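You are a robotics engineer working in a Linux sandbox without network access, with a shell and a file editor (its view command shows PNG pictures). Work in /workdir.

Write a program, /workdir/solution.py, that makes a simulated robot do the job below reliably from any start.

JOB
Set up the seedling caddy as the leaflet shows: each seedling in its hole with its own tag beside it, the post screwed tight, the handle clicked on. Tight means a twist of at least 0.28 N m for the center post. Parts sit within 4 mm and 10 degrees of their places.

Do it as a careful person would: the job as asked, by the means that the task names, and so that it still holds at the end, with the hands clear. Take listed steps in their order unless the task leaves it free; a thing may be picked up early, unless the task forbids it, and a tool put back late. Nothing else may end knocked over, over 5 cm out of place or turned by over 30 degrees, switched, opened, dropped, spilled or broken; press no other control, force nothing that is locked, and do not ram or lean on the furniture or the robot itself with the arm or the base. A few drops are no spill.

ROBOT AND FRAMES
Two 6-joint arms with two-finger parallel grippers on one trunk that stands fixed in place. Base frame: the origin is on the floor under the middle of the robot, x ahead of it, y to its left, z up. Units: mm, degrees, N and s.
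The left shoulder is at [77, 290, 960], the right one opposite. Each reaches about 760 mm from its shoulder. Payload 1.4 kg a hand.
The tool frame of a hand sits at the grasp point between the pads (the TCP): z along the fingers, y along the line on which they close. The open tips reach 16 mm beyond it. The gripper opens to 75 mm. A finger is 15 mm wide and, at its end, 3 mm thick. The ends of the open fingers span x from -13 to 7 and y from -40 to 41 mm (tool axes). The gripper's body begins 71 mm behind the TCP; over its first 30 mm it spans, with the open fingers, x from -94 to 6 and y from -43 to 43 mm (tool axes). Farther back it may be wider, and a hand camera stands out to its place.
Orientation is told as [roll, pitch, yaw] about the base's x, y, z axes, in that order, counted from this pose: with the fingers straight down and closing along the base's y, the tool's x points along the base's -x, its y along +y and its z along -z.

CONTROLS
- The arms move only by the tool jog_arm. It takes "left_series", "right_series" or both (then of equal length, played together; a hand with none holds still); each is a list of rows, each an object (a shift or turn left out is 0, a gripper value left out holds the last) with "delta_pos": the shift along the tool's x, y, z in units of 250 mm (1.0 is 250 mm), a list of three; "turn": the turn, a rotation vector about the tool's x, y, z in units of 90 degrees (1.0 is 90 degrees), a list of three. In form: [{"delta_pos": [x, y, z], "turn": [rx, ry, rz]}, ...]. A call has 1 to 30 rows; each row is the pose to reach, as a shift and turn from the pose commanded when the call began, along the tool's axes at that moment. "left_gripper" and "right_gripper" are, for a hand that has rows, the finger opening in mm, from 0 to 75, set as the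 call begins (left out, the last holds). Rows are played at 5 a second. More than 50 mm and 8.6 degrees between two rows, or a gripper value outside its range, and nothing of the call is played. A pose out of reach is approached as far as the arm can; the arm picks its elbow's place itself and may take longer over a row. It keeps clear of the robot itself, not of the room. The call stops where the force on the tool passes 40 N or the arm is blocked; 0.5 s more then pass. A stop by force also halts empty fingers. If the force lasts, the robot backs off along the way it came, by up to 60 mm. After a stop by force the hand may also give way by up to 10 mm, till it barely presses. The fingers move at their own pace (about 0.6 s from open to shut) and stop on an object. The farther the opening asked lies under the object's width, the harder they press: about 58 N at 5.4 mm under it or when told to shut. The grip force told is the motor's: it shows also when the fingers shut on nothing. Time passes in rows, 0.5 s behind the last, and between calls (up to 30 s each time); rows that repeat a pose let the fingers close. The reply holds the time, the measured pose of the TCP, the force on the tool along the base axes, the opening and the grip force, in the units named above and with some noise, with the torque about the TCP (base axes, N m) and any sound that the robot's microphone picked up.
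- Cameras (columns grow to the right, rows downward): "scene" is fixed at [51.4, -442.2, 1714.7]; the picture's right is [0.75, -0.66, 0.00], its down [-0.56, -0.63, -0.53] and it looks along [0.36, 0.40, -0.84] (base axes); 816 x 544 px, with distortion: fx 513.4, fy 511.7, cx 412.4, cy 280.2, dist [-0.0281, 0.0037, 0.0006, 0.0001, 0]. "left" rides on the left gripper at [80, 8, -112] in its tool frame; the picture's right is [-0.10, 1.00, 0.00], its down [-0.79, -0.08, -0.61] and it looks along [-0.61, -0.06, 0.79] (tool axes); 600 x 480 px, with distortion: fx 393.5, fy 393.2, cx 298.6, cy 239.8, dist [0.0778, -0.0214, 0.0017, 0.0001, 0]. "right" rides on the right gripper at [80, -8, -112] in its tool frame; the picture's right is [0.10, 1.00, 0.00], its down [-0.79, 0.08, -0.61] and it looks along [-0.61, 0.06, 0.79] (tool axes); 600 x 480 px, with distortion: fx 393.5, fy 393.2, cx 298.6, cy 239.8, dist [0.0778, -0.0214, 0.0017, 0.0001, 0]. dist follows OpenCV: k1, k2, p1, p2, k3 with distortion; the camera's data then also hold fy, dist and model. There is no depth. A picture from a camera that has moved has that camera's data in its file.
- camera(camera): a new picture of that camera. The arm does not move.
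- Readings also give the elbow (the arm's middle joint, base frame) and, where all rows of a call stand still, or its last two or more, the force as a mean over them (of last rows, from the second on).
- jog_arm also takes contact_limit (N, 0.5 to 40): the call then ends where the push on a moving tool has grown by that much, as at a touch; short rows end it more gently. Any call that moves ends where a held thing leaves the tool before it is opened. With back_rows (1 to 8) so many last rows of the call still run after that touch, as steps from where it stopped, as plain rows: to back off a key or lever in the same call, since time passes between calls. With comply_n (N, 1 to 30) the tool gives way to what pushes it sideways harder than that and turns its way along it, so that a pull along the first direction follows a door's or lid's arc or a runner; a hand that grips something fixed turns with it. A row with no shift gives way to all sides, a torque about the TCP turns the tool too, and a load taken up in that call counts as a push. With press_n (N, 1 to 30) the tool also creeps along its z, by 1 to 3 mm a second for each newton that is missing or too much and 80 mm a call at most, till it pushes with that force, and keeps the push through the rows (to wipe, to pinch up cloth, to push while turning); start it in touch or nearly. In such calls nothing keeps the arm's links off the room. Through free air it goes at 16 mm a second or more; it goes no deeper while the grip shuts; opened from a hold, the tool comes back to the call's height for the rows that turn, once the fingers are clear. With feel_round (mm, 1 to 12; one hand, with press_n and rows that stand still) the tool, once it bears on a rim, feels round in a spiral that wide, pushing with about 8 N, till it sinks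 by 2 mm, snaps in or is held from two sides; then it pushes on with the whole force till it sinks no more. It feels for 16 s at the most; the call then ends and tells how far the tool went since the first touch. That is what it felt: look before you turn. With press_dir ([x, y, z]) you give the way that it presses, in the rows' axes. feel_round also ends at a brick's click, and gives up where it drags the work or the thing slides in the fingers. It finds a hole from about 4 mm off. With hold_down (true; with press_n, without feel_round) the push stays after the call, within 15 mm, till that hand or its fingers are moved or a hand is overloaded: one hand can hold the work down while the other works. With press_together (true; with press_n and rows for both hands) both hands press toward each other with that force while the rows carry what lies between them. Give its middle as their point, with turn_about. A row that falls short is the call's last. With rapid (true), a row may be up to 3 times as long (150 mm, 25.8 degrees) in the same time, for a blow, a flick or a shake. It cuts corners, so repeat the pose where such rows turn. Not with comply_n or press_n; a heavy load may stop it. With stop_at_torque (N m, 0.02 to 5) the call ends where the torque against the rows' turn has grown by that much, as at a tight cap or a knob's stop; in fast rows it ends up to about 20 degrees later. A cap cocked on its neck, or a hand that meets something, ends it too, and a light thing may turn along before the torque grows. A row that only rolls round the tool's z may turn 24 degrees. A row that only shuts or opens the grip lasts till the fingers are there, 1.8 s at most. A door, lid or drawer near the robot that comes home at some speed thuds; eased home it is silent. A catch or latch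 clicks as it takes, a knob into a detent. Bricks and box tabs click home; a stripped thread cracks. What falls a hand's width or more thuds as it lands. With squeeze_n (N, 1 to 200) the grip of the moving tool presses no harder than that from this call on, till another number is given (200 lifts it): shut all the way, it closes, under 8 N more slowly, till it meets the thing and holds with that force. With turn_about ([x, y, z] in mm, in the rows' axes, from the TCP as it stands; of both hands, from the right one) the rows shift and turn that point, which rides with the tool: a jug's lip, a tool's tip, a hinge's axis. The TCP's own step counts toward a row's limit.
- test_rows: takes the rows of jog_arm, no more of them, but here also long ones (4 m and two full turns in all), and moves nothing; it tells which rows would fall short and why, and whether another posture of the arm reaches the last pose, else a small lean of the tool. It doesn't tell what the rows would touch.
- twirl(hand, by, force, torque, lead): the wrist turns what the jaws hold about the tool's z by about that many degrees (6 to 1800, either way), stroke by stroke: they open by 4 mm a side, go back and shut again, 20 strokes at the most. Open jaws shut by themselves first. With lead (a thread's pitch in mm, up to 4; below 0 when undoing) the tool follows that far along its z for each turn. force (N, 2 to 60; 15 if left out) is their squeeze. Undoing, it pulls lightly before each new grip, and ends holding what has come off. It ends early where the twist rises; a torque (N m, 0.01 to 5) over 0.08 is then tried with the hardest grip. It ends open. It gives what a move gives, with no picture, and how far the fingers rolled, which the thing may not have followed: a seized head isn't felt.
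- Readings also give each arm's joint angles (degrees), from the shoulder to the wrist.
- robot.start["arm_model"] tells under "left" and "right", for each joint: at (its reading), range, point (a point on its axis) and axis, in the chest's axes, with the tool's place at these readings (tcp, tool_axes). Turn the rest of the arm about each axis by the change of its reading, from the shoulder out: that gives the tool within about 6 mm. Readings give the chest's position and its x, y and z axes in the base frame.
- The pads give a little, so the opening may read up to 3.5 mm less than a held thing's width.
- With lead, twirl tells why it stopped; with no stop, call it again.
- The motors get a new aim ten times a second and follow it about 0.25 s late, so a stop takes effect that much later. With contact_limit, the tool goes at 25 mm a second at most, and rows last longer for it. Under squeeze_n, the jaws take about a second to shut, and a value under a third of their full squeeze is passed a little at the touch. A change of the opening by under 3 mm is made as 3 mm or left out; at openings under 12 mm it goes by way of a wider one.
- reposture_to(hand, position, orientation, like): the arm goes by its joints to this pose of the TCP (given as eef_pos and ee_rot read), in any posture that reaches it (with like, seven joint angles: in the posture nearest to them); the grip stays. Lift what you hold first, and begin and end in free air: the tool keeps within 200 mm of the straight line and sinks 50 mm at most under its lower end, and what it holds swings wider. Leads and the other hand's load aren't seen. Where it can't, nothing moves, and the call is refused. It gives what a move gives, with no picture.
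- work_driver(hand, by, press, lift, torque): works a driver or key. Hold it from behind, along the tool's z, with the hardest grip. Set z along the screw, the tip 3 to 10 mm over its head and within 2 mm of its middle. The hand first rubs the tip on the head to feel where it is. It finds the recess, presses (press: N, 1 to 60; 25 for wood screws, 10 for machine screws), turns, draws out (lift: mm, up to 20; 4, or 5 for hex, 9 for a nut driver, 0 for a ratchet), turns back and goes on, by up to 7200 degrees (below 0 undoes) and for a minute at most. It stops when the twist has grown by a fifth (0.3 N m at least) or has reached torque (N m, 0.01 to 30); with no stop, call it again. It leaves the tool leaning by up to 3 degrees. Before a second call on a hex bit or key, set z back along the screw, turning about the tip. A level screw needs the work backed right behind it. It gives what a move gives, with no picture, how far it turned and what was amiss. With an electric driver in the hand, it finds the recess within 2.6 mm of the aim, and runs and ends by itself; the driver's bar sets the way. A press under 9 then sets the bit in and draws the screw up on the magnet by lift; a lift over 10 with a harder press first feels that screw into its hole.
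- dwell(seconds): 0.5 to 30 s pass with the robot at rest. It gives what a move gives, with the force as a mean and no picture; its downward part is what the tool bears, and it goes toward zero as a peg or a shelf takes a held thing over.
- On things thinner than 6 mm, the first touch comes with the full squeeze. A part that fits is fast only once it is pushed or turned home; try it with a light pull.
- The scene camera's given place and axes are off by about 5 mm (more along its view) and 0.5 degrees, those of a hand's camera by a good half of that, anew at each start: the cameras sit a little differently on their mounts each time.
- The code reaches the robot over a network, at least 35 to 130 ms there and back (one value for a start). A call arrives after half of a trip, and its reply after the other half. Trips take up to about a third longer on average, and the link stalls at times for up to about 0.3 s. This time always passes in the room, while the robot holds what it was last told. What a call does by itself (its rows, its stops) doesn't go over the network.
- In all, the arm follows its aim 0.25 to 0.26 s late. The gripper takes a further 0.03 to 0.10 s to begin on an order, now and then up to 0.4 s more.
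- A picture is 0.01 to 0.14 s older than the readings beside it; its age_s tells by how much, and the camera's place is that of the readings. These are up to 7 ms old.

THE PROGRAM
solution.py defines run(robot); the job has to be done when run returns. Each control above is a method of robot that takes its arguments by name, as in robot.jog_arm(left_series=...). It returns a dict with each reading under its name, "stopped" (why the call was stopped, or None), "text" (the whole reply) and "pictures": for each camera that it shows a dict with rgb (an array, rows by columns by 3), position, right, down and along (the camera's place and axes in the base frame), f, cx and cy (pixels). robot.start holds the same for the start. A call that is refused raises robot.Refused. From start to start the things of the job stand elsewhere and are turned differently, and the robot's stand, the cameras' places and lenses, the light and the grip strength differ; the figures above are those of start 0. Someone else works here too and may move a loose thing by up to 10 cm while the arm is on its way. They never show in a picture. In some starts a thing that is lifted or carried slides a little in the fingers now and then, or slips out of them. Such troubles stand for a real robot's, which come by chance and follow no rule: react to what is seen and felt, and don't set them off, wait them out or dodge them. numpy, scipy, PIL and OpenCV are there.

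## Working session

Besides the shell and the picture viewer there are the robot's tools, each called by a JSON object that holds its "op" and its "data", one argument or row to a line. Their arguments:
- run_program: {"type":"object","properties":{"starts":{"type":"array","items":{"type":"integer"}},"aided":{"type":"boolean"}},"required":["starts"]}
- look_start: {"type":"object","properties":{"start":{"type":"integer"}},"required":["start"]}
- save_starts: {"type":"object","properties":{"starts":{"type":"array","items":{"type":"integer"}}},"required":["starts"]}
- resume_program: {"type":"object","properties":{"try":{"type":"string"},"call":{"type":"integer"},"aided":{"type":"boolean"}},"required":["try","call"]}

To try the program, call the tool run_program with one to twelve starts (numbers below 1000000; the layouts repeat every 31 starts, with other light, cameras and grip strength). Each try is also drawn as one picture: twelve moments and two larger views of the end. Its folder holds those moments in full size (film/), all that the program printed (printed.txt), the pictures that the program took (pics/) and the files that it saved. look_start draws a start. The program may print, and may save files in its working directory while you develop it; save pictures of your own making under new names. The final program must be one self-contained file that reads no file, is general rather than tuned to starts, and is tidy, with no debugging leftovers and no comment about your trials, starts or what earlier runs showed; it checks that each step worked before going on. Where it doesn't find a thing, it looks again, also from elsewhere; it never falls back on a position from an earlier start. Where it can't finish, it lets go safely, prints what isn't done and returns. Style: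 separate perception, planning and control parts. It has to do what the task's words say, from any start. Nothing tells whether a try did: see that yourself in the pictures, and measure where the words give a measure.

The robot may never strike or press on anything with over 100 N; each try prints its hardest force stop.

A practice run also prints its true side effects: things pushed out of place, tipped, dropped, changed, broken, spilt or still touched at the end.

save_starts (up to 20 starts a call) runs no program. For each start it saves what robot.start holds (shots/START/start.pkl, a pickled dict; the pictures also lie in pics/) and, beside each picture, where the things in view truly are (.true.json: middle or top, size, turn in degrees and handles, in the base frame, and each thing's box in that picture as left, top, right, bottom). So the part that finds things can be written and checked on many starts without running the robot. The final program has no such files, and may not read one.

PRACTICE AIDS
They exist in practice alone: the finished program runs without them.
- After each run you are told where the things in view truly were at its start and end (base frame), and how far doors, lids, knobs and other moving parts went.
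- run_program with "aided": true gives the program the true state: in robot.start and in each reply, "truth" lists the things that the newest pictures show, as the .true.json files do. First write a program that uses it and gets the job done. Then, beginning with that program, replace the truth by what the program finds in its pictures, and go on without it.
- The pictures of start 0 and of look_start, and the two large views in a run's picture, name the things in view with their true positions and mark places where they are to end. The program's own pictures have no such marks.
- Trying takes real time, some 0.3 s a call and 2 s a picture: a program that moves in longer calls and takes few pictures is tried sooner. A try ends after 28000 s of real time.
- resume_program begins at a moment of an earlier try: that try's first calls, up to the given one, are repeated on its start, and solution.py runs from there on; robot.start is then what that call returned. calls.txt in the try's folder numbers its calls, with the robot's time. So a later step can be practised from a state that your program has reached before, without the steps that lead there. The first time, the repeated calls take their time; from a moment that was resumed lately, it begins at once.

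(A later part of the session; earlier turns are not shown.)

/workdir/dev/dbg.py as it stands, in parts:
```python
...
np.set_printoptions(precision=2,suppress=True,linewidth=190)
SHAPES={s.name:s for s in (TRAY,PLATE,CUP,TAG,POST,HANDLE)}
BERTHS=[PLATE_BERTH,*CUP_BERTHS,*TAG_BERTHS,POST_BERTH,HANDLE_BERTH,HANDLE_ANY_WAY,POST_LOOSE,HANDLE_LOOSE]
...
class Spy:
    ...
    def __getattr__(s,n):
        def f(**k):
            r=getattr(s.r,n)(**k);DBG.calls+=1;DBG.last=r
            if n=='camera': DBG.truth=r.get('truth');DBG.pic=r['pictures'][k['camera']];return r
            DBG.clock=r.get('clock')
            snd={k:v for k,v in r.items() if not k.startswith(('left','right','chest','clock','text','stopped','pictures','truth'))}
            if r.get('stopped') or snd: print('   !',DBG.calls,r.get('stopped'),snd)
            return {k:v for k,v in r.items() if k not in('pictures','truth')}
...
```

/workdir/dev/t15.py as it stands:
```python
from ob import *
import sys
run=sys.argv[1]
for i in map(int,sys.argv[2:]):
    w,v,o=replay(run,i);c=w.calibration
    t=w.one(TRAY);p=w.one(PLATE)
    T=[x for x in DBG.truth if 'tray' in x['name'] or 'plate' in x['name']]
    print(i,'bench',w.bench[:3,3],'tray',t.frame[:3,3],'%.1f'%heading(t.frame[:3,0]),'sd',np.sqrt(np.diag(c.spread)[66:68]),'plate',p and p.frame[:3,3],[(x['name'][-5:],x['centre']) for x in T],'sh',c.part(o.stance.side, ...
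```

```bash
cd /workdir/dev; sed -i 's/SHAPES={s.name:s for s in (TRAY,PLATE,CUP,TAG,POST,HANDLE)}/SHAPES={s.name:s for s in (TRAY,PLATE,CUP,TAG,POST,HANDLE,BENCH,TRUNK)}/' dbg.py; sed -i "s/'text','stopped','pictures','truth'))}/'text','stopped','pictures','truth','stops'))}/" dbg.py; grep -v "stops so far" ../runs/029_start2/printed.txt | cut -c1-200 | head -120; python3 t15.py 029_start2 $(seq 2 22) 2>&1 | cut -c1-260
```

```text
STEP 0 find the parts t=0 real 0
 pic 1 c6 L 0.1s 1 Tr |  
 pic 2 c8 L 1.2s 4 TrSeSeSe | tr:145/166 
 pic 3 c10 L 0.2s 4 Tr | tr:111/118 
 pic 4 c12 L 0.5s 5 TrSeSe | tr:203/208 
 pic 5 c14 L 1.1s 6 TrSeSeSe | tr:119/124 
 pic 6 c16 L 0.4s 7 TrPl | tr:33/61 tr:63/64 
 pic 7 c18 L 0.7s 9 TrPlPoHa | tr:54/58 pl:338/351 
 pic 8 c21 R 0.3s 9 TrSeSePlPo | tr:206/211 pl:217/250 
 pic 9 c23 R 0.2s 9 TrSeSePl | tr:185/201 pl:202/240 
 pic 10 c25 R 0.6s 9 TrPl | tr:182/182 pl:377/425 
 pic 11 c27 R 0.2s 9 TrPl | tr:158/166 pl:257/270 
 pic 12 c29 R 0.4s 10 TrSeSeSeSeSe | tr:63/68 se:17/62 
 pic 13 c31 R 0.1s 10 SeSeSeSeSe |  
 pic 14 c33 R 0.8s 15 TrSeSeSeSeTaTaTaTaTa | tr:99/104 
 pic 15 c35 R 0.6s 15 TrSeSeSeSeSeTaTaTaTaTa | tr:57/64 ta:23/33 
    mustard seedling seen [   0.97 -371.78    2.4 ] yaw -1.9 tilt 0.5 true [   4. -375.   45.] yaw -122.0 tilt 0 err [-2.93  3.56  1.4 ]
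    collard seedling seen [ -55.67 -265.34    1.77] yaw -3.8 tilt 1.0 true [ -54. -268.   44.] yaw 27.0 tilt 0 err [-2.03  3.32  1.76]
    collard seedling seen [  85.53 -187.39    0.42] yaw 0.3 tilt 0.1 true [  85. -191.   44.] yaw -100.0 tilt 0 err [0.5  3.63 0.42]
    kohlrabi seedling UNSEEN [   4.65 -170.43    1.75] yaw -9.5 tilt 0.7 true [   5. -173.   44.] yaw 113.0 tilt 0 err [-0.68  2.95  1.74]
    mustard seedling seen [ 109.38 -283.73    0.32] yaw -3.0 tilt 0.3 true [ 109. -286.   45.] yaw -93.0 tilt 0 err [ 0.52  2.42 -0.68]
    plate UNSEEN [  3.78 306.89  10.9 ] yaw -0.6 tilt 0.1 true [  0. 304.  14.] yaw -90.0 tilt 0 err [3.78 2.89 0.4 ]
    post UNSEEN [-119.15  177.53    8.63] yaw -26.7 tilt 87.2 true [-134.  224.   12.] yaw -77.0 tilt 87 err [ 3.71  5.29 -0.78]
    handle UNSEEN [-227.24  367.62    2.71] yaw -2.9 tilt 105.2 true [-215.  362.    1.] yaw 91.0 tilt 104 err [ 5.59  5.75 -3.14]
    kohlrabi seedling seen [ 107.02 -391.87    0.69] yaw 2.5 tilt 0.2 true [ 108. -394.   44.] yaw -126.0 tilt 0 err [-0.95  2.28  0.69]
    mustard tag seen [-155.25 -186.9    -0.48] yaw 179.2 tilt 1.4 true [-155. -190.   28.] yaw -90.0 tilt 0 err [-0.78  2.71 -0.48]
    kohlrabi tag seen [-155.58 -355.52    0.23] yaw -0.2 tilt 0.5 true [-155. -360.   28.] yaw -90.0 tilt 0 err [-0.41  4.32  0.23]
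    kohlrabi tag seen [-154.51 -270.61   -0.07] yaw -0.4 tilt 0.1 true [-155. -275.   28.] yaw -90.0 tilt 0 err [ 0.46  4.43 -0.07]
    collard tag seen [-104.18 -356.35   -0.51] yaw -0.2 tilt 0.4 true [-105. -360.   28.] yaw -90.0 tilt 0 err [ 0.61  3.73 -0.51]
    mustard tag seen [-100.36 -270.97   -0.56] yaw 179.8 tilt 6.6 true [-105. -275.   28.] yaw -90.0 tilt 0 err [ 1.45  3.93 -0.75]
MARK s1 call 35
STEP 1 lay the plate on the tray t=66 real 64
 pic 16 c37 R 0.5s 16 TrSeSeSeSeSeSeTaTaTaTaTa | tr:58/59 ta:26/38 
 pic 17 c41 L 0.1s 16 TrPl | tr:53/58 pl:285/296 
PLAN t=79 plate L cost 0.3 tilt 20>20 az -40>-40 [ 0.  0. 30.] 
   before plate seen [  3.25 306.39  10.77] yaw -0.6 tilt 0.1 true [  0. 304.  14.] yaw -90.0 tilt 0 err [3.25 2.39 0.27]
 pic 18 c49 L 0.1s 16 TrPl | tr:38/38 pl:187/206 
    width 23.2 55.1 [-2.68 -0.01 -1.44  0.03 -0.35  0.14]
   held plate seen [ -2.42 305.67  38.73] yaw -0.7 tilt 1.7 true [ -6. 303.  42.] yaw -90.0 tilt 2 err [3.68 2.69 0.23]
 pic 19 c51 L 0.2s 16 SeSeSePl | pl:179/206 
     peck [0. 0.] [0. 0.] [-0.23 -0.5   0.67] [5.3, -2.3, 5.3]
     peck [-0.44  0.41] [0.11 0.25] [0.09 1.53 0.25] [3.9, -1.5, 5.8]
     peck [ 0.07 -0.85] [-0.15 -0.31] [ 0.88 -0.54  0.12] [5.7, -2.8, 6.1]
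     peck [0.63 0.82] [-0.56 -0.47] [-0.06  0.84  0.05] [5.0, -1.4, 6.5]
     peck [-1.18 -0.21] [-0.21 -0.47] [-1.78  0.62 -0.  ] [0.7, -0.6, 5.6]
     peck [ 1.13 -0.72] [ 0.09 -0.88] [ 0.66 -1.4   0.1 ] [6.6, -2.8, 7.2]
 pic 20 c62 L 0.2s 16 SeSeSePl | pl:183/206 
     peck [-0.38  1.42] [ 0.32 -0.55] [0.17 0.66 0.44] [4.7, -1.9, 6.5]
     peck [-0.73 -1.41] [ 0.05 -0.17] [ 0.13 -0.63  0.6 ] [4.0, -1.0, 5.7]
     peck [1.59 0.58] [-0.38 -0.56] [ 0.03 -1.47  0.52] [4.0, -1.9, 6.1]
     peck [-1.66  0.69] [0.4  0.47] [-1.55  1.61  0.47] [5.1, -2.9, 5.9]
     peck [ 0.8  -1.72] [0.35 0.01] [ 1.   -0.35  0.64] [5.9, -1.5, 7.1]
     peck [0.6 1.9] [ 0.24 -0.68] [ 0.13 -0.87  0.54] [5.2, -1.0, 6.6]
 pic 21 c70 L 0.2s 16 SeSeSePl | pl:178/206 
     peck [-1.8  -1.04] [0.48 0.7 ] [-2.57  0.61  0.64] [-0.5, -0.6, 4.2]
     peck [ 2.11 -0.47] [ 0.86 -0.12] [ 1.43 -1.16  0.5 ] [3.5, -2.2, 7.1]
     peck [-1.29  1.84] [1.2  0.22] [-0.21 -0.9   0.84] [5.7, -2.8, 5.5]
     peck [-0.3 -2.3] [0.67 1.59] [-0.03  0.05  0.47] [2.3, -1.4, 4.7]
     peck [1.84 1.54] [0.53 0.42] [0.71 0.74 0.69] [7.7, -3.0, 7.2]
     peck [-2.47  0.11] [1.09 0.82] [-0.14  0.81  0.58] [2.4, -0.6, 4.8]
 pic 22 c78 L 0.2s 16 SeSeSePl | pl:178/206 
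     peck [ 1.8 -1.8] [-0.07  0.47] [ 1.48 -1.5   0.3 ] [-2.1, 1.2, 4.5]
     peck [-0.11  2.61] [0.09 0.32] [ 0.22 -0.05  0.87] [5.6, -3.0, 5.6]
     peck [-1.72 -2.06] [-0.08  1.65] [-0.6   0.15  0.62] [5.5, -1.2, 6.2]
     peck [2.73 0.36] [-0.64  0.54] [ 1.95 -2.04  0.61] [5.1, -1.7, 6.4]
     peck [-2.31  1.61] [-0.25  1.75] [-1.38  0.07  0.38] [4.4, -2.3, 7.5]
     peck [ 0.62 -2.81] [-0.71  2.51] [-0.39 -0.98  0.5 ] [3.9, -1.7, 5.1]
 pic 23 c86 L 0.2s 16 SeSeSePl | pl:180/207 
Trouble: the plate does not go in
 pic 24 c90 L 0.2s 16 SeSeSePl | pl:177/207 
     peck [0. 0.] [0. 0.] [-0.23 -0.88  0.82] [3.9, -2.2, 4.3]
     peck [-0.44  0.41] [0.12 0.44] [-0.   -0.31  0.67] [4.6, -2.2, 5.6]
     peck [ 0.07 -0.85] [-0.1  0.8] [-0.29 -0.93  0.61] [3.9, -2.2, 5.6]
     peck [0.63 0.82] [0.08 0.84] [0.08 0.58 0.71] [4.1, -1.3, 6.2]
     peck [-1.18 -0.21] [0.36 0.96] [-2.66 -0.94  0.44] [6.6, -2.8, 6.9]
     peck [ 1.13 -0.72] [1.09 1.33] [ 1.81 -0.96  0.54] [5.0, -2.0, 6.7]
 pic 25 c101 L 0.1s 16 SeSeSePl | pl:179/206 
     peck [-0.38  1.42] [0.75 1.45] [ 0.65 -0.76  0.62] [6.4, -2.8, 6.5]
     peck [-0.73 -1.41] [0.24 2.54] [-0.33 -0.51  0.53] [4.8, -2.4, 7.0]
     peck [1.59 0.58] [0.04 2.09] [-0.74  0.01  0.5 ] [-2.7, 1.2, 4.3]
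     peck [-1.66  0.69] [1.21 2.37] [-1.68  1.07  0.72] [5.1, -2.4, 6.3]
     peck [ 0.8  -1.72] [1.22 2.19] [ 1.93 -0.6   0.88] [6.0, -1.5, 6.1]
     peck [0.6 1.9] [0.66 1.63] [-0.21 -0.29  0.54] [4.6, -2.3, 6.4]
 pic 26 c109 L 0.2s 16 SeSeSePl | pl:179/206 
     peck [-1.8  -1.04] [1.06 2.72] [-0.63  0.05  0.38] [-1.3, 0.6, 2.3]
     peck [ 2.11 -0.47] [0.47 2.18] [ 1.66 -1.63  0.64] [0.6, -0.9, 3.9]
     peck [-1.29  1.84] [0.7  2.76] [-2.78  1.76  0.5 ] [5.2, -3.4, 7.0]
     peck [-0.3 -2.3] [1.44 2.8 ] [ 0.23 -1.05  0.09] [-1.0, -0.1, 6.0]
     peck [1.84 1.54] [1.17 2.17] [ 1.48 -0.17  0.7 ] [6.0, -2.4, 6.7]
     peck [-2.47  0.11] [1.35 3.03] [-1.12  0.47  0.71] [4.0, -1.7, 5.8]
 pic 27 c117 L 0.1s 16 SeSeSePl | pl:178/206 
     peck [ 1.8 -1.8] [0.68 2.85] [ 1.55 -2.08 -0.11] [-4.6, 1.5, 3.3]
     peck [-0.11  2.61] [0.8  2.99] [-0.23  1.31  0.63] [3.7, -2.7, 6.5]
     peck [-1.72 -2.06] [0.86 3.64] [-0.64  1.18  0.58] [6.4, -2.3, 6.1]
     peck [2.73 0.36] [0.32 2.02] [2.04 0.58 0.7 ] [4.8, -2.2, 6.1]
     peck [-2.31  1.61] [0.66 1.91] [-2.29  0.14 -0.08] [-4.9, 1.9, 4.8]
     peck [ 0.62 -2.81] [0.65 2.65] [ 1.17 -0.2   0.51] [4.4, -1.8, 6.6]
 pic 28 c125 L 0.1s 16 SeSeSePl | pl:181/207 
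Trouble: the plate does not go in
 pic 29 c129 L 0.1s 16 SeSeSePl | pl:178/207 
     peck [0. 0.] [0. 0.] [-0.25  0.02  0.76] [5.0, -1.9, 6.4]
     peck [-0.44  0.41] [ 0.13 -0.01] [-0.32  0.45  0.71] [5.6, -1.8, 6.1]
     peck [ 0.07 -0.85] [ 0.07 -0.03] [0.13 0.13 0.61] [7.2, -2.2, 7.0]
     peck [0.63 0.82] [ 0.04 -0.52] [-0.1   1.27  0.3 ] [5.8, -3.1, 8.4]
     peck [-1.18 -0.21] [ 0.41 -0.74] [ 0.33 -0.05  0.51] [5.4, -1.2, 6.9]
     peck [ 1.13 -0.72] [-0.35 -0.82] [ 0.8  -0.86  0.78] [4.9, -2.6, 6.6]
 pic 30 c140 L 0.2s 16 SeSeSePl | pl:177/206 
     peck [-0.38  1.42] [-0.18 -0.75] [-1.65  0.21  0.71] [5.2, -2.2, 5.4]
     peck [-0.73 -1.41] [ 0.45 -0.15] [-1.02 -0.71  0.54] [-2.2, 1.3, 2.7]
     peck [1.59 0.58] [ 0.6 -0.5] [ 2.78 -1.33  0.77] [6.0, -1.7, 5.9]
     peck [-1.66  0.69] [0.   0.46] [-2.62  0.06  0.52] [4.9, -2.0, 5.7]
     peck [ 0.8  -1.72] [0.48 0.77] [ 0.76 -1.25  0.4 ] [0.8, -0.3, 5.9]
     peck [0.6 1.9] [0.51 0.54] [-0.6   0.16  0.47] [5.9, -3.1, 6.9]
 pic 31 c148 L 0.2s 16 SeSeSePl | pl:186/206 
     peck [-1.8  -1.04] [1.1  1.41] [-1.41  0.45  0.35] [0.8, -0.3, 5.0]
     peck [ 2.11 -0.47] [0.91 0.67] [ 1.86 -1.75  0.64] [4.2, -1.7, 5.1]
     peck [-1.29  1.84] [1.03 1.31] [0.31 0.09 0.57] [4.2, -2.9, 6.7]
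     peck [-0.3 -2.3] [0.24 2.18] [1.07 1.01 0.94] [7.5, -3.7, 5.1]
     peck [1.84 1.54] [-0.45  0.52] [0.55 0.46 0.64] [5.8, -3.2, 8.6]
     peck [-2.47  0.11] [0.19 1.06] [-3.1   0.27  0.39] [-1.1, 0.1, 4.9]
2 bench [551.13  69.93 750.  ] tray [551.16  69.81 749.98] 0.5 sd [12.99  9.22] plate None [('plate', [564.0, 384.0, 764.0]), (' tray', [564.0, 80.0, 780.0])] sh [ 3.62 -0.15 -0.24] off [ 0.05 -0.07 -0.1   3.54 -1.36  2.25]
3 bench [557.62  73.17 750.  ] tray [557.69  73.02 749.97] 1.2 sd [12.86  9.14] plate None [('plate', [564.0, 384.0, 764.0]), (' tray', [564.0, 80.0, 780.0])] sh [ 2.94 -0.18  2.08] off [ 0.43  0.75 -0.22  2.42 -0.23  3.54]
4 bench [552.07  66.79 750.  ] tray [552.14  66.64 750.  ] 0.1 sd [12.83  9.06] plate None [('plate', [564.0, 384.0, 764.0])] sh [ 3.52 -0.12 -3.47] off [ 1.1   0.77 -1.38  3.88 -0.48  3.02]
5 bench [553.03  69.02 750.  ] tray [553.1   68.87 750.  ] 0.2 sd [12.82  8.99] plate None [('plate', [564.0, 384.0, 764.0]), (' tray', [564.0, 80.0, 780.0])] sh [ 3.42 -0.14 -4.14] off [ 0.87  0.61 -1.29  3.74 -0.5   2.79]
6 bench [553.69  69.47 750.  ] tray [560.28  69.95 750.01] -0.1 sd [11.22  8.25] plate [559.12 375.3  761.21] [('plate', [564.0, 384.0, 764.0]), (' tray', [564.0, 80.0, 780.0])] sh [ 3.91 -0.17 -3.96] off [ 0.82  0.56 -1.19  3.67 -0.47  2.71]
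7 bench [553.87  70.52 750.  ] tray [556.58  72.28 750.02] -0.5 sd [11.12  8.15] plate [558.24 377.28 761.12] [('plate', [564.0, 384.0, 764.0])] sh [ 4.26 -0.26 -5.38] off [ 0.69  0.27 -1.12  3.83 -0.39  2.18]
8 bench [556.19  74.43 750.  ] tray [557.89  77.13 750.07] -0.2 sd [8.36 5.95] plate [558.93 381.37 760.8 ] [('plate', [564.0, 384.0, 764.0])] sh [-1.75 -1.37 -3.67] off [-0.33 -0.16  0.06  1.09 -0.83 -0.92]
9 bench [557.81  75.53 750.  ] tray [559.58  78.29 750.03] 0.1 sd [8.25 5.85] plate [559.16 382.52 760.96] [('plate', [564.0, 384.0, 764.0])] sh [-2.6  -0.21  0.9 ] off [-0.67  0.2   0.62  0.18 -1.1  -1.5 ]
10 bench [556.53  74.34 750.  ] tray [558.11  77.08 750.04] -0.2 sd [8.21 5.82] plate [558.92 381.27 760.94] [('plate', [564.0, 384.0, 764.0]), (' tray', [564.0, 80.0, 780.0])] sh [-1.9  -0.62  0.29] off [-0.48 -0.21  1.04  0.3  -0.94 -1.02]
11 bench [556.58  74.27 750.  ] tray [558.13  77.01 750.05] -0.2 sd [8.21 5.82] plate [559.16 381.18 760.91] [('plate', [564.0, 384.0, 764.0])] sh [-2.21 -0.9  -1.41] off [-0.45 -0.09  0.43  0.76 -0.91 -0.93]
12 bench [556.77  74.44 750.  ] tray [558.34  77.19 750.05] -0.2 sd [8.2  5.81] plate [559.3  381.36 760.93] [('plate', [564.0, 384.0, 764.0]), (' tray', [564.0, 80.0, 780.0])] sh [-2.42 -0.95 -1.26] off [-0.47 -0.    0.31  0.76 -0.9  -0.96]
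13 bench [556.77  74.44 750.  ] tray [558.34  77.19 750.05] -0.2 sd [8.2  5.81] plate [559.3  381.36 760.93] [('plate', [564.0, 384.0, 764.0]), (' tray', [764.0, -490.0, 752.0])] sh [-2.42 -0.95 -1.26] off [-0.47 -0.    0.31  0.76 -0.9  -0.96]
14 bench [556.7   74.39 750.  ] tray [558.24  77.14 750.05] -0.2 sd [8.2  5.81] plate [559.24 381.3  760.91] [('plate', [564.0, 384.0, 764.0])] sh [-2.34 -0.96 -1.49] off [-0.46  0.03  0.28  0.82 -0.91 -0.95]
15 bench [556.73  74.44 750.  ] tray [558.26  77.18 750.05] -0.2 sd [8.2  5.81] plate [559.25 381.34 760.9 ] [('plate', [564.0, 384.0, 764.0])] sh [-2.37 -0.97 -1.39] off [-0.46  0.07  0.24  0.83 -0.92 -0.95]
16 bench [556.68  74.51 750.  ] tray [558.23  77.27 750.05] -0.2 sd [8.2  5.81] plate [559.15 381.43 760.93] [('plate', [564.0, 384.0, 764.0])] sh [-2.23 -0.96 -1.68] off [-0.45  0.03  0.28  0.85 -0.96 -0.97]
17 bench [557.16  75.35 750.  ] tray [558.19  77.65 750.01] -0.1 sd [8.2  5.79] plate [558.95 381.75 760.77] [('plate', [564.0, 384.0, 764.0]), (' tray', [564.0, 80.0, 780.0])] sh [ 5.68  0.23 -5.15] off [ 0.19 -0.04 -0.77  3.6  -0.41  2.02]
18 bench [557.15  75.18 750.  ] tray [558.27  77.56 750.02] -0.1 sd [8.19 5.79] plate [553.38 380.84 788.73] [('plate', [558.0, 383.0, 792.0]), (' tray', [564.0, 80.0, 780.0])] sh [ 5.57  0.32 -4.73] off [ 0.21  0.01 -0.73  3.52 -0.4   2.03]
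19 bench [557.15  75.18 750.  ] tray [558.27  77.56 750.02] -0.1 sd [8.19 5.79] plate [553.45  78.96 828.97] [('plate', [561.0, 84.0, 832.0]), (' tray', [564.0, 80.0, 780.0])] sh [ 5.57  0.32 -4.73] off [ 0.21  0.01 -0.73  3.52 -0.4   2.03]
20 bench [557.15  75.18 750.  ] tray [558.27  77.56 750.02] -0.1 sd [8.26 5.87] plate [553.84  80.84 820.52] [('plate', [561.0, 85.0, 823.0]), (' tray', [564.0, 80.0, 780.0])] sh [ 5.57  0.32 -4.73] off [ 0.21  0.01 -0.73  3.52 -0.4   2.03]
21 bench [557.15  75.18 750.  ] tray [558.27  77.56 750.02] -0.1 sd [8.32 5.96] plate [556.57  79.27 828.47] [('plate', [564.0, 84.0, 831.0]), (' tray', [564.0, 80.0, 780.0])] sh [ 5.57  0.32 -4.73] off [ 0.21  0.01 -0.73  3.52 -0.4   2.03]
22 bench [557.15  75.18 750.  ] tray [558.27  77.56 750.02] -0.1 sd [8.38 6.04] plate [554.89  81.14 824.66] [('plate', [562.0, 85.0, 828.0]), (' tray', [565.0, 80.0, 780.0])] sh [ 5.57  0.32 -4.73] off [ 0.21  0.01 -0.73  3.52 -0.4   2.03]
```

```bash
cd /workdir; grep -v "^   ! [0-9]* None {'stops so far'" runs/029_start4/printed.txt | sed "s/'stops so far': [^}]*//" | cut -c1-175 | sed -n '/STEP 1 /,$p' | grep -v "^ pic" | head -230
```

```text
STEP 1 lay the plate on the tray t=80 real 73
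PLAN t=88 plate L cost 0.0 tilt 0>0 az 26>7 [ 0.  0. 30.] 
   before plate seen [ 73.93 338.96  10.96] yaw 96.0 tilt 0.2 true [ 74. 339.  14.] yaw 6.0 tilt 0 err [-0.09 -0.05  0.46]
    width 22.1 52.8 [-0.13  0.08 -1.58 -0.28 -0.07  0.27]
   held plate seen [ 72.23 339.02  40.03] yaw 95.9 tilt 0.4 true [ 73. 340.  43.] yaw 6.0 tilt 0 err [-0.74 -0.99  0.53]
     peck [0. 0.] [0. 0.] [-0.88  0.53 -9.92] [1.4, -0.8, 0.2]
     down [ 0.44 -0.13 -0.05] [1.7, -2.2, 2.6]
   after plate seen [ 0.35  1.23 30.2 ] yaw 0.9 tilt 0.0 true [ 0.  0. 33.] yaw -89.0 tilt 0 err [0.35 1.23 0.7 ]
MARK s2 call 58
STEP 2 bring the caddy within reach t=127 real 138
MARK s3 call 58
STEP 3 set a mustard seedling t=127 real 138
PLAN t=140 mustard seedling R cost 1.3 tilt 35>35 az -59>46 [43. 80.  4.] 
   before mustard seedling seen [  83.88 -272.4     1.18] yaw -13.7 tilt 0.2 true [  85. -275.   45.] yaw -88.0 tilt 0 err [-1.12  2.79  0.18]
    width 43.9 5.9 [-2.87  0.03 -0.56 -0.03  1.6  -0.05]
   held mustard seedling seen [  81.64 -274.57   33.26] yaw -13.4 tilt 1.6 true [  82. -277.   77.] yaw -88.0 tilt 1 err [0.62 1.69 0.25]
     peck [0. 0.] [0. 0.] [-2.03 -2.4  -9.67] [-1.3, -0.8, -0.5]
     down [ 2.67 -0.35  1.22] [3.8, 4.9, 0.8]
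   after mustard seedling seen [41.55 79.03  5.47] yaw 90.7 tilt 0.1 true [43. 80. 49.] yaw 16.0 tilt 0 err [-1.54 -0.96  0.47]
MARK s4 call 77
STEP 4 set a collard seedling t=169 real 193
PLAN t=175 collard seedling R cost 0.7 tilt 25>25 az 107>46 [43.  0.  4.] 
   before collard seedling seen [ -45.7  -281.18    1.49] yaw -13.2 tilt 0.3 true [ -46. -280.   44.] yaw 48.0 tilt 0 err [ 0.16 -1.31  1.49]
    width 46.1 3.1 [ 1.14  0.32 -1.49 -0.64  2.04  0.28]
   held collard seedling seen [ -48.77 -283.93   35.83] yaw -13.2 tilt 1.9 true [ -48. -280.   78.] yaw 48.0 tilt 1 err [-0.52 -2.48  1.81]
     peck [0. 0.] [0. 0.] [ -0.85  -2.35 -10.79] [-2.9, -2.9, 1.7]
     down [ 0.93  1.33 -0.07] [2.0, 3.0, 2.9]
   after collard seedling seen [42.34  0.7   5.67] yaw -74.5 tilt 0.5 true [44.  2. 48.] yaw -13.0 tilt 0 err [-1.93 -1.54  1.67]
MARK s5 call 95
STEP 5 set a kohlrabi seedling t=206 real 247
PLAN t=214 kohlrabi seedling R cost 0.1 tilt 10>10 az -81>-29 [ 43. -80.   4.] 
   before kohlrabi seedling seen [ 118.73 -413.54    2.61] yaw -6.7 tilt 0.1 true [ 118. -415.   44.] yaw -149.0 tilt 0 err [0.65 1.5  2.61]
    width 44.5 5.1 [ 0.18 -0.15  1.66  0.19  2.72 -0.05]
   held kohlrabi seedling seen [ 114.72 -412.71   30.69] yaw -6.4 tilt 2.8 true [ 114. -415.   74.] yaw -149.0 tilt 1 err [1.7  0.34 0.64]
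     peck [0. 0.] [0. 0.] [ 0.26  1.46 -5.68] [-0.2, 0.5, 0.5]
     down [-0.44  0.51  1.04] [-1.8, 0.0, 0.7]
   after kohlrabi seedling seen [ 43.16 -77.55   5.99] yaw 45.5 tilt 0.7 true [ 43. -79.  48.] yaw -96.0 tilt 0 err [-0.23  1.77  1.99]
MARK s6 call 116
STEP 6 set a collard seedling t=250 real 308
PLAN t=260 collard seedling R cost 0.7 tilt 25>25 az 116>31 [-43.  80.   4.] 
   before collard seedling seen [  85.77 -190.31    1.66] yaw -4.8 tilt 0.2 true [  85. -191.   44.] yaw -100.0 tilt 0 err [0.77 0.56 1.66]
    width 44.6 4.6 [-1.3   0.   -2.18  0.    0.    0.  ]
   held collard seedling UNSEEN [  82.07 -190.6    33.85] yaw -4.8 tilt 0.9 true [  83. -191.   76.] yaw -100.0 tilt 1 err [-0.25  0.59  1.84]
     peck [0. 0.] [0. 0.] [-0.06 -1.58 -8.91] [-0.3, -1.1, 1.6]
     down [ 1.69 -0.83  2.58] [1.9, 2.5, 3.7]
   after collard seedling seen [-44.09  79.47   5.96] yaw -88.7 tilt 0.3 true [-43.  80.  48.] yaw 176.0 tilt 0 err [-1.33 -0.62  1.96]
MARK s7 call 134
STEP 7 set a kohlrabi seedling t=288 real 362
PLAN t=293 kohlrabi seedling R cost 0.0 tilt 5>5 az 47>-28 [-43.   0.   4.] 
   before kohlrabi seedling seen [ -32.36 -185.58    2.45] yaw 1.4 tilt 0.2 true [ -32. -185.   44.] yaw -21.0 tilt 0 err [-0.5  -0.68  2.45]
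    width 44.3 5.7 [-1.8  -0.29 -2.14  0.03  1.01  0.12]
   held kohlrabi seedling seen [ -33.5  -185.98   38.95] yaw 1.3 tilt 1.4 true [ -32. -185.   80.] yaw -21.0 tilt 0 err [-0.75 -0.17  2.94]
     peck [0. 0.] [0. 0.] [ 1.19 -1.47 -8.26] [0.8, -0.8, 0.4]
     down [ 1.79 -0.72  2.18] [-1.1, -2.2, 2.2]
   after kohlrabi seedling seen [-41.05   0.07   6.46] yaw -73.6 tilt 0.5 true [-41.  -1.  48.] yaw -96.0 tilt 0 err [-0.4   1.26  2.46]
MARK s8 call 153
STEP 8 set a mustard seedling t=325 real 423
PLAN t=331 mustard seedling R cost 0.0 tilt 0>0 az -15>3 [-43. -80.   4.] 
   before mustard seedling seen [   4.69 -370.      1.87] yaw 3.7 tilt 0.3 true [   5. -370.   45.] yaw 4.0 tilt 0 err [-0.53  0.06  0.87]
    width 43.9 5.7 [-1.34  0.04  0.21 -0.18  0.7   0.31]
   held mustard seedling seen [   3.74 -369.37   36.29] yaw 3.7 tilt 0.6 true [   5. -369.   78.] yaw 4.0 tilt 0 err [-0.8  -0.26  2.29]
     peck [0. 0.] [0. 0.] [-0.78  1.77 -7.06] [-0.4, 0.3, 0.0]
     down [-0.26  3.66  2.9 ] [2.2, 2.0, 2.6]
   after mustard seedling seen [-42.43 -79.32   6.33] yaw 1.1 tilt 0.6 true [-42. -79.  49.] yaw 2.0 tilt 1 err [-0.86 -0.4   1.32]
MARK s9 call 170
STEP 9 set a mustard tag t=357 real 467
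PLAN t=371 mustard tag L cost 0.1 tilt 8>10 az 2>1 [85. 80. 30.] 
   before mustard tag seen [-156.   -189.72    0.21] yaw -0.6 tilt 1.6 true [-155. -190.   28.] yaw -90.0 tilt 0 err [-0.24  0.12  0.2 ]
    width 37.1 26.1 [-0.5  -0.22  0.42  0.13 -2.22 -1.08]
   held mustard tag seen [-154.2  -189.99   36.12] yaw 0.6 tilt 0.8 true [-154. -190.   62.] yaw -90.0 tilt 0 err [-0.61  0.05  2.12]
     peck [0. 0.] [0. 0.] [ 1.11 -0.99  1.79] [3.2, -1.9, 7.5]
     peck [-0.44  0.41] [-0.56  0.5 ] [-3.32  0.64  1.48] [-0.8, -0.8, 7.6]
     peck [ 0.07 -0.85] [0.88 0.38] [ 1.55 -1.51  1.79] [5.1, -2.1, 8.2]
     peck [0.63 0.82] [0.14 0.71] [ 1.75 -0.17  1.37] [6.3, -2.8, 9.7]
     peck [-1.18 -0.21] [-0.42  1.21] [-1.73  1.42 -6.5 ] [-0.4, 0.1, 1.0]
     down [-1.06  0.21  1.06] [0.3, -1.7, 1.8]
   after mustard tag seen [84.55 80.95 30.49] yaw 0.6 tilt 0.7 true [85. 81. 58.] yaw -89.0 tilt 0 err [-0.79 -0.01  0.48]
MARK s10 call 195
STEP 10 set a collard tag t=415 real 559
PLAN t=424 collard tag R cost 3.2 tilt 1>0 az 94>-4 [-85. -80.  30.] STOPOVER
   before collard tag seen [-104.78 -358.63   -0.03] yaw 0.3 tilt 1.2 true [-105. -360.   28.] yaw -90.0 tilt 0 err [ 0.25  0.77 -0.04]
    width 37.3 25.3 [-2.17 -0.19 -2.89  0.23 -0.79  0.15]
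   held collard tag seen [-101.78 -359.29   40.04] yaw 0.3 tilt 1.2 true [-102. -360.   68.] yaw -90.0 tilt 1 err [-0.11  0.24  0.04]
     peck [0. 0.] [0. 0.] [-0.39  1.38 -7.07] [-0.8, 0.2, 1.0]
     down [-0.16  1.38  0.78] [0.8, 1.6, 3.4]
   after collard tag seen [-85.2  -79.58  30.09] yaw 0.2 tilt 0.2 true [-85. -80.  58.] yaw -90.0 tilt 0 err [-0.13  0.38  0.09]
PLAN t=466 collard tag L cost 0.2 tilt 15>15 az 1>1 [85.  0. 30.] 
   before collard tag seen [-86.03 -79.51  30.41] yaw -0.2 tilt 0.4 true [-85. -80.  58.] yaw -90.0 tilt 0 err [-0.86  0.41  0.41]
    width 37.4 24.9 [-2.2  -1.02 -1.25  0.89 -1.01 -1.33]
   held collard tag seen [-84.71 -80.78  67.94] yaw 1.0 tilt 1.0 true [-84. -80.  95.] yaw -90.0 tilt 1 err [-1.01 -0.38  0.93]
     peck [0. 0.] [0. 0.] [-1.91 -2.99 -6.16] [-3.2, 2.4, -0.4]
     down [-0.94 -0.77  1.45] [-0.1, 0.2, 3.0]
   after collard tag seen [84.89  0.37 30.48] yaw 0.3 tilt 1.6 true [85.  1. 58.] yaw -90.0 tilt 1 err [-0.86 -0.69  0.47]
MARK s11 call 236
STEP 11 set a kohlrabi tag t=498 real 695
PLAN t=507 kohlrabi tag R cost 3.4 tilt 0>0 az 85>14 [-85. -80.  30.] STOPOVER
   before kohlrabi tag seen [-154.84 -359.33   -0.38] yaw 0.1 tilt 0.4 true [-155. -360.   28.] yaw -90.0 tilt 0 err [ 0.15  0.49 -0.38]
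    width 37.3 26.1 [-2.84 -0.22 -2.52  0.25 -0.65  0.48]
   held kohlrabi tag seen [-152.17 -359.23   38.7 ] yaw -0.1 tilt 0.7 true [-152. -360.   67.] yaw -90.0 tilt 0 err [-0.53  0.71 -0.31]
     peck [0. 0.] [0. 0.] [-0.22  0.74 -6.85] [0.5, -0.5, 0.5]
     down [0.62 0.26 0.67] [1.5, 1.0, 1.6]
   after kohlrabi tag seen [-84.47 -79.62  30.12] yaw 0.1 tilt 0.2 true [-85. -79.  58.] yaw -90.0 tilt 0 err [ 0.6  -0.66  0.12]
PLAN t=538 kohlrabi tag R cost 0.3 tilt 19>20 az 1>0 [ 85. -80.  30.] 
   before kohlrabi tag seen [-85.77 -79.19  30.37] yaw 0.3 tilt 0.7 true [-85. -79.  58.] yaw -90.0 tilt 0 err [-0.42 -0.2   0.37]
    width 37.1 25.2 [-1.08  0.09  0.31 -0.02 -1.23  0.16]
   held kohlrabi tag seen [-85.92 -81.37  65.03] yaw 0.3 tilt 0.5 true [-86. -81.  93.] yaw -90.0 tilt 1 err [-0.03 -0.16  0.03]
     peck [0. 0.] [0. 0.] [  1.26  -0.31 -10.94] [4.4, 3.8, 1.0]
     down [ 0.87 -0.63  0.53] [-2.9, -0.2, -0.7]
   after kohlrabi tag seen [ 84.99 -79.38  30.04] yaw 0.0 tilt 0.5 true [ 84. -80.  58.] yaw -90.0 tilt 0 err [0.74 0.69 0.04]
MARK s12 call 274
STEP 12 set a collard tag t=570 real 829
PLAN t=584 collard tag L cost 0.1 tilt 5>5 az -3>1 [-85.  80.  30.] 
   before collard tag seen [-105.5  -190.26    0.79] yaw -0.1 tilt 0.3 true [-105. -190.   28.] yaw -90.0 tilt 0 err [-0.43 -0.13  0.79]
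    width 37.1 26.4 [-0.58  0.29  1.61 -0.32 -0.14 -0.42]
   held collard tag seen [-103.51 -189.97   35.36] yaw 0.5 tilt 0.3 true [-105. -190.   63.] yaw -90.0 tilt 1 err [ 1.39 -0.07  0.36]
     peck [0. 0.] [0. 0.] [1.2  0.2  0.55] [2.3, -1.1, 12.1]
     peck [-0.44  0.41] [-0.6 -0.1] [-1.28  0.06 -9.26] [2.9, -2.1, 1.2]
     down [-1.28  0.15 -0.3 ] [0.7, -1.1, 3.8]
   after collard tag seen [-85.96  80.96  30.41] yaw -0.3 tilt 0.3 true [-85.  81.  58.] yaw -90.0 tilt 0 err [-0.83  0.05  0.41]
MARK s13 call 296
STEP 13 set a kohlrabi tag t=618 real 901
PLAN t=625 kohlrabi tag R cost 0.0 tilt 5>5 az 2>0 [-85.   0.  30.] 
   before kohlrabi tag seen [-154.79 -274.55   -0.41] yaw 0.1 tilt 0.1 true [-155. -275.   28.] yaw -90.0 tilt 0 err [ 0.22  0.39 -0.41]
    width 37.3 26.0 [-0.77 -0.99  1.38  1.02  0.11 -0.44]
   held kohlrabi tag seen [-154.61 -275.68   34.11] yaw 0.6 tilt 0.9 true [-155. -275.   63.] yaw -90.0 tilt 1 err [ 0.37 -0.25 -0.89]
     peck [0. 0.] [0. 0.] [ 0.41  0.07 -6.9 ] [0.1, -1.5, 0.7]
     down [1.3  0.54 0.03] [-0.7, 0.8, 2.0]
   after kohlrabi tag seen [-85.19   1.77  30.52] yaw 0.1 tilt 0.3 true [-85.   1.  58.] yaw -90.0 tilt 0 err [-0.04  0.73  0.52]
MARK s14 call 316
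STEP 14 set a mustard tag t=656 real 967
PLAN t=660 mustard tag R cost 0.0 tilt 0>0 az -9>-0 [-85. -80.  30.] 
   before mustard tag seen [-104.65 -274.53   -0.12] yaw 180.0 tilt 0.3 true [-105. -275.   28.] yaw -90.0 tilt 0 err [ 0.19  0.5  -0.12]
    width 37.3 25.7 [-1.69  0.14 -1.29 -0.2  -0.13  0.03]
   held mustard tag seen [-104.24 -274.31   36.46] yaw 180.0 tilt 0.4 true [-104. -275.   64.] yaw -90.0 tilt 0 err [-0.45  0.67  0.46]
     peck [0. 0.] [0. 0.] [ 1.48  0.04 -9.16] [1.6, 0.4, 2.0]
     down [ 1.13  0.33 -0.3 ] [2.7, 2.5, 3.0]
   after mustard tag seen [-85.77 -78.68  29.8 ] yaw -180.0 tilt 2.1 true [-87. -79.  58.] yaw -90.0 tilt 3 err [ 0.19  0.4  -0.22]
MARK s15 call 334
STEP 15 screw the post tight t=686 real 1024
PLAN t=698 post L cost 1.6 tilt 32>55 az 158>-104 [ 0.   0.  53.5] 
   before post seen [-183.22  300.31    8.46] yaw 89.4 tilt 86.9 true [-137.  274.   12.] yaw 149.0 tilt 87 err [-0.7  -0.68 -0.64]
    width 25.9 52.9 [-1.64  0.77 -1.84 -0.28 -0.69  0.59]
   held post seen [-177.58  299.95   43.54] yaw 100.0 tilt 85.7 true [-132.  273.   48.] yaw 156.0 tilt 86 err [-0.26 -0.25 -0.47]
     peck [0. 0.] [0. 0.] [ 0.93 -1.67 -5.48] [0.2, 0.5, 0.9]
     down [ 1.36 -1.79 -0.53] [5.2, -1.2, 4.3]
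   after post seen [-0.59  0.1  52.92] yaw 75.3 tilt 0.2 true [  0.   0. 106.] yaw 81.0 tilt 0 err [-0.59  0.3  -0.08]
   stroke post seen [-0.02  0.18 53.49] yaw 74.0 tilt 0.3 true [  0.   0. 106.] yaw 81.0 tilt 0 err [-0.16 -0.    0.49]
     twist 5.289587226721949 [-0.05, -0.23, 0.06] [-1.5, 0.9, 8.1] 25.6
     twist 156.2907957535139 [0.26, 0.54, 0.06] [4.9, -3.2, 8.5] 25.6
   stroke post seen [-0.09  0.09 53.  ] yaw 74.3 tilt 0.4 true [  0.   0. 105.] yaw -75.0 tilt 0 err [-0.39 -0.07  1.  ]
     twist 4.621676130842161 [0.23, -0.09, 0.06] [-1.9, -0.1, 8.2] 25.6
     twist 156.04825257049347 [0.42, 0.66, 0.06] [6.3, -4.7, 9.5] 25.6
   stroke post seen [ 0.36  0.37 52.21] yaw 74.2 tilt 0.2 true [  0.   0. 105.] yaw 129.0 tilt 0 err [0.16 0.28 0.21]
     twist 4.859643977742877 [0.17, -0.25, 0.05] [-3.9, 0.9, 7.8] 25.7
     twist 155.95798828014688 [0.22, 0.18, 0.03] [1.6, -1.3, 6.7] 25.7
   stroke post seen [-0.25  0.73 51.89] yaw 73.6 tilt 0.3 true [  0.   1. 104.] yaw -27.0 tilt 0 err [-0.44 -0.48  0.89]
     twist 4.3799112195506495 [0.24, 0.04, 0.07] [-2.3, 0.5, 7.3] 25.7
     twist 155.7267767215348 [0.11, 0.14, 0.07] [3.7, -3.1, 7.5] 25.7
   stroke post seen [-0.05  0.79 51.32] yaw 72.6 tilt 0.3 true [  0.   1. 104.] yaw 177.0 tilt 0 err [-0.27 -0.3   0.32]
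     twist 4.6864548517446 [0.18, -0.18, 0.05] [-4.5, 2.3, 7.9] 25.9
     twist 156.06785560923038 [0.36, 0.62, 0.05] [3.2, -3.6, 9.2] 25.9
   stroke post seen [ 0.08  0.8  50.81] yaw 72.2 tilt 0.3 true [  0.   1. 103.] yaw 21.0 tilt 0 err [-0.17 -0.3   0.81]
     twist 4.248819522697346 [0.18, -0.23, 0.06] [-3.8, 0.5, 8.7] 25.9
     twist 155.7416354431714 [0.05, -0.01, 0.08] [2.4, -1.5, 7.0] 25.9
   stroke post seen [-0.34  1.32 50.44] yaw 71.7 tilt 0.4 true [  0.   1. 103.] yaw -135.0 tilt 0 err [-0.55  0.06  0.44]
     twist 4.757053508303102 [0.13, -0.21, 0.08] [-3.8, 0.9, 7.0] 25.9
     twist 155.9646953099041 [0.32, 0.09, 0.06] [2.7, -3.1, 7.8] 25.9
   stroke post seen [-0.61  0.95 49.85] yaw 70.9 tilt 0.4 true [ -1.   2. 102.] yaw 69.0 tilt 0 err [ 0.05 -1.19  0.85]
     twist 4.838927798857043 [-0.1, -0.59, 0.04] [-5.2, 2.1, 7.5] 25.9
     twist 155.87845992670827 [0.09, 0.11, 0.04] [3.0, -2.1, 7.7] 25.9
   stroke post seen [-0.69  1.17 49.31] yaw 70.8 tilt 0.4 true [  0.   2. 102.] yaw -87.0 tilt 0 err [-1.02 -1.03  0.31]
     twist 4.279249130013767 [0.44, 0.09, 0.03] [-2.8, -0.3, 8.0] 25.9
     twist 155.77992617789153 [0.11, 0.05, 0.05] [2.7, -1.6, 8.4] 25.9
   stroke post seen [-0.21  2.12 48.04] yaw 71.2 tilt 0.1 true [ -1.   2. 101.] yaw 118.0 tilt 0 err [0.69 0.07 0.04]
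     twist 4.653529479618754 [0.06, -0.38, 0.01] [-4.4, 0.8, 8.0] 25.9
     twist 149.78724684451421 [-0.27, -0.19, 0.82] [1.3, -2.5, 8.8] 25.7
   stroke post seen [ 0.05  1.71 48.07] yaw 71.6 tilt 0.1 true [  0.   2. 101.] yaw 46.0 tilt 0 err [-0.07 -0.35  0.07]
     twist 1.6048788306485164 [-0.23, -0.5, 0.61] [-5.3, 2.1, 6.7] 26.1
MARK s16 call 452
STEP 16 put the caddy where it stood t=971 real 1619
MARK s17 call 452
STEP 17 click the handle on t=971 real 1619
PLAN t=978 handle L cost 3.3 tilt 18>85 az -127>-0 [  0.    0.  143.5] 
   before handle seen [-170.34  361.2    14.39] yaw 52.4 tilt 102.6 true [-159.  377.   11.] yaw 141.0 tilt 104 err [-0.07 -1.72 -0.63]
    width 16.9 52.5 [ 1.82 -0.08 -0.69  0.54  1.35 -0.04]
   held handle seen [-169.63  363.15   51.28] yaw 46.9 tilt 103.0 true [-158.  378.   47.] yaw 141.0 tilt 104 err [-0.39 -0.79  0.12]
     peck [0. 0.] [0. 0.] [ 0.5  -1.96 -3.38] [-0.2, 1.6, 3.1]
     peck [-0.44  0.41] [-0.25  0.98] [ 1.14 -0.87 -5.49] [-0.2, 1.0, 2.8]
     down [ 1.19 -1.22 -1.37] [1.5, -1.7, -0.1]
   after handle seen [ -1.76   3.24 142.9 ] yaw 178.8 tilt 0.6 true [  0.   3. 162.] yaw 86.0 tilt 0 err [-1.92  0.16 -0.63]
     push 12 [-2.18  0.05 -1.07  0.36  0.58 -0.29] [1.0, -0.6, 12.7]
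   ! 483 None {'heard': 'snap'}
     push 18 [-1.56 -0.05 -2.21  0.25  0.42 -0.27] [-2.8, 1.7, 17.3]
MARK s18 call 487
STEP 18 check the caddy t=1042 real 1705
PLAN t=1061 collard seedling L cost 2.1 tilt 40>40 az -15>-0 [-43.  80.   4.] 
   before collard seedling seen [-45.99  83.63   6.83] yaw -90.6 tilt 0.3 true [-42.  83.  48.] yaw 175.0 tilt 0 err [-4.11  0.86  2.83]
    width 43.9 5.9 [ 0.86 -0.07  1.36  0.1   1.56 -0.12]
   held collard seedling seen [-48.17  84.98  40.05] yaw -90.6 tilt 1.9 true [-45.  84.  83.] yaw 175.0 tilt 1 err [-1.73  0.62  1.02]
     peck [0. 0.] [0. 0.] [ -3.24   1.21 -12.48] [0.3, 0.5, 2.1]
     down [3.84 1.2  0.9 ] [0.7, -1.4, 2.9]
   after collard seedling seen [-41.8   84.77   3.97] yaw -75.7 tilt 0.2 true [-43.  85.  48.] yaw -169.0 tilt 0 err [ 1.23 -0.07 -0.03]
PLAN t=1099 collard tag L cost 0.4 tilt 22>15 az -45>-0 [-85.  80.  30.] 
   before collard tag seen [-84.47  81.81  31.38] yaw -0.7 tilt 15.7 true [-84.  89.  58.] yaw -91.0 tilt 16 err [-0.45  0.39  0.34]
    width 37.3 25.2 [ 0.43  0.29 -2.22 -0.41 -0.21  0.2 ]
   held collard tag seen [-84.21  82.28  69.66] yaw -0.3 tilt 15.5 true [-84.  89.  96.] yaw -91.0 tilt 15 err [-0.51  0.75  0.64]
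     peck [0. 0.] [0. 0.] [ 0.74 -0.34  1.41] [-0.2, 0.5, 13.5]
     peck [-0.44  0.41] [-0.37  0.17] [-1.83  0.28 -9.96] [-0.1, -0.1, 1.3]
     down [-1.66  0.37  0.56] [-0.2, 0.6, 4.1]
   after collard tag seen [-85.01  84.83  30.59] yaw -1.5 tilt 0.1 true [-84.  85.  58.] yaw -92.0 tilt 0 err [-0.99 -0.12  0.59]
MARK s19 call 536
    kohlrabi seedling seen [-43.68   4.32   6.26] yaw -75.2 tilt 0.2 true [-41.   3.  48.] yaw -96.0 tilt 0 err [-2.73  1.47  2.26]
    collard seedling seen [-42.84  84.8    4.98] yaw -75.7 tilt 1.0 true [-43.  85.  48.] yaw -169.0 tilt 0 err [0.05 0.55 0.97]
    plate seen [-0.23  3.33 29.93] yaw -0.8 tilt 0.1 true [ 0.  3. 33.] yaw -91.0 tilt 0 err [-0.24  0.33  0.43]
    post seen [ 0.99  2.25 47.66] yaw 70.8 tilt 0.1 true [  1.   3. 101.] yaw 45.0 tilt 0 err [-0.03 -0.64 -0.34]
    handle seen [ -0.28   3.19 141.85] yaw 176.3 tilt 0.7 true [  1.   3. 161.] yaw 86.0 tilt 0 err [-1.12  0.34 -0.67]
    mustard seedling seen [41.17 82.73  6.47] yaw 89.2 tilt 0.5 true [45. 83. 49.] yaw 15.0 tilt 0 err [-4.13  0.    1.47]
    mustard seedling seen [-44.7  -74.01   5.9 ] yaw -0.3 tilt 0.3 true [-43. -76.  49.] yaw 1.0 tilt 0 err [-1.81  2.21  0.9 ]
    kohlrabi seedling seen [ 39.91 -74.48   5.94] yaw 43.8 tilt 0.2 true [ 43. -77.  48.] yaw -97.0 tilt 0 err [-3.11  2.7   1.94]
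    collard seedling seen [40.27  4.73  5.26] yaw -76.0 tilt 0.3 true [44.  4. 48.] yaw -13.0 tilt 0 err [-3.63  0.91  1.26]
    collard tag seen [-85.01  84.83  30.59] yaw -1.5 tilt 0.1 true [-84.  85.  58.] yaw -92.0 tilt 0 err [-0.99 -0.12  0.59]
    mustard tag seen [83.88 82.59 29.94] yaw -1.3 tilt 0.2 true [86. 82. 58.] yaw -91.0 tilt 0 err [-2.18  0.49 -0.06]
    collard tag seen [84.09  2.29 30.2 ] yaw -0.8 tilt 0.6 true [85.  2. 58.] yaw -91.0 tilt 0 err [-0.61  0.25  0.19]
    kohlrabi tag seen [ 82.73 -77.62  30.48] yaw -0.9 tilt 0.5 true [ 83. -78.  58.] yaw -91.0 tilt 0 err [-0.16  0.16  0.48]
    kohlrabi tag seen [-85.58   5.26  30.19] yaw -0.8 tilt 0.6 true [-85.   5.  58.] yaw -91.0 tilt 0 err [-0.31  0.11  0.18]
    mustard tag seen [-85.95 -75.22  30.5 ] yaw 179.2 tilt 4.0 true [-88. -75.  58.] yaw -91.0 tilt 3 err [0.15 0.33 0.43]
END t=1134 real 1822
```

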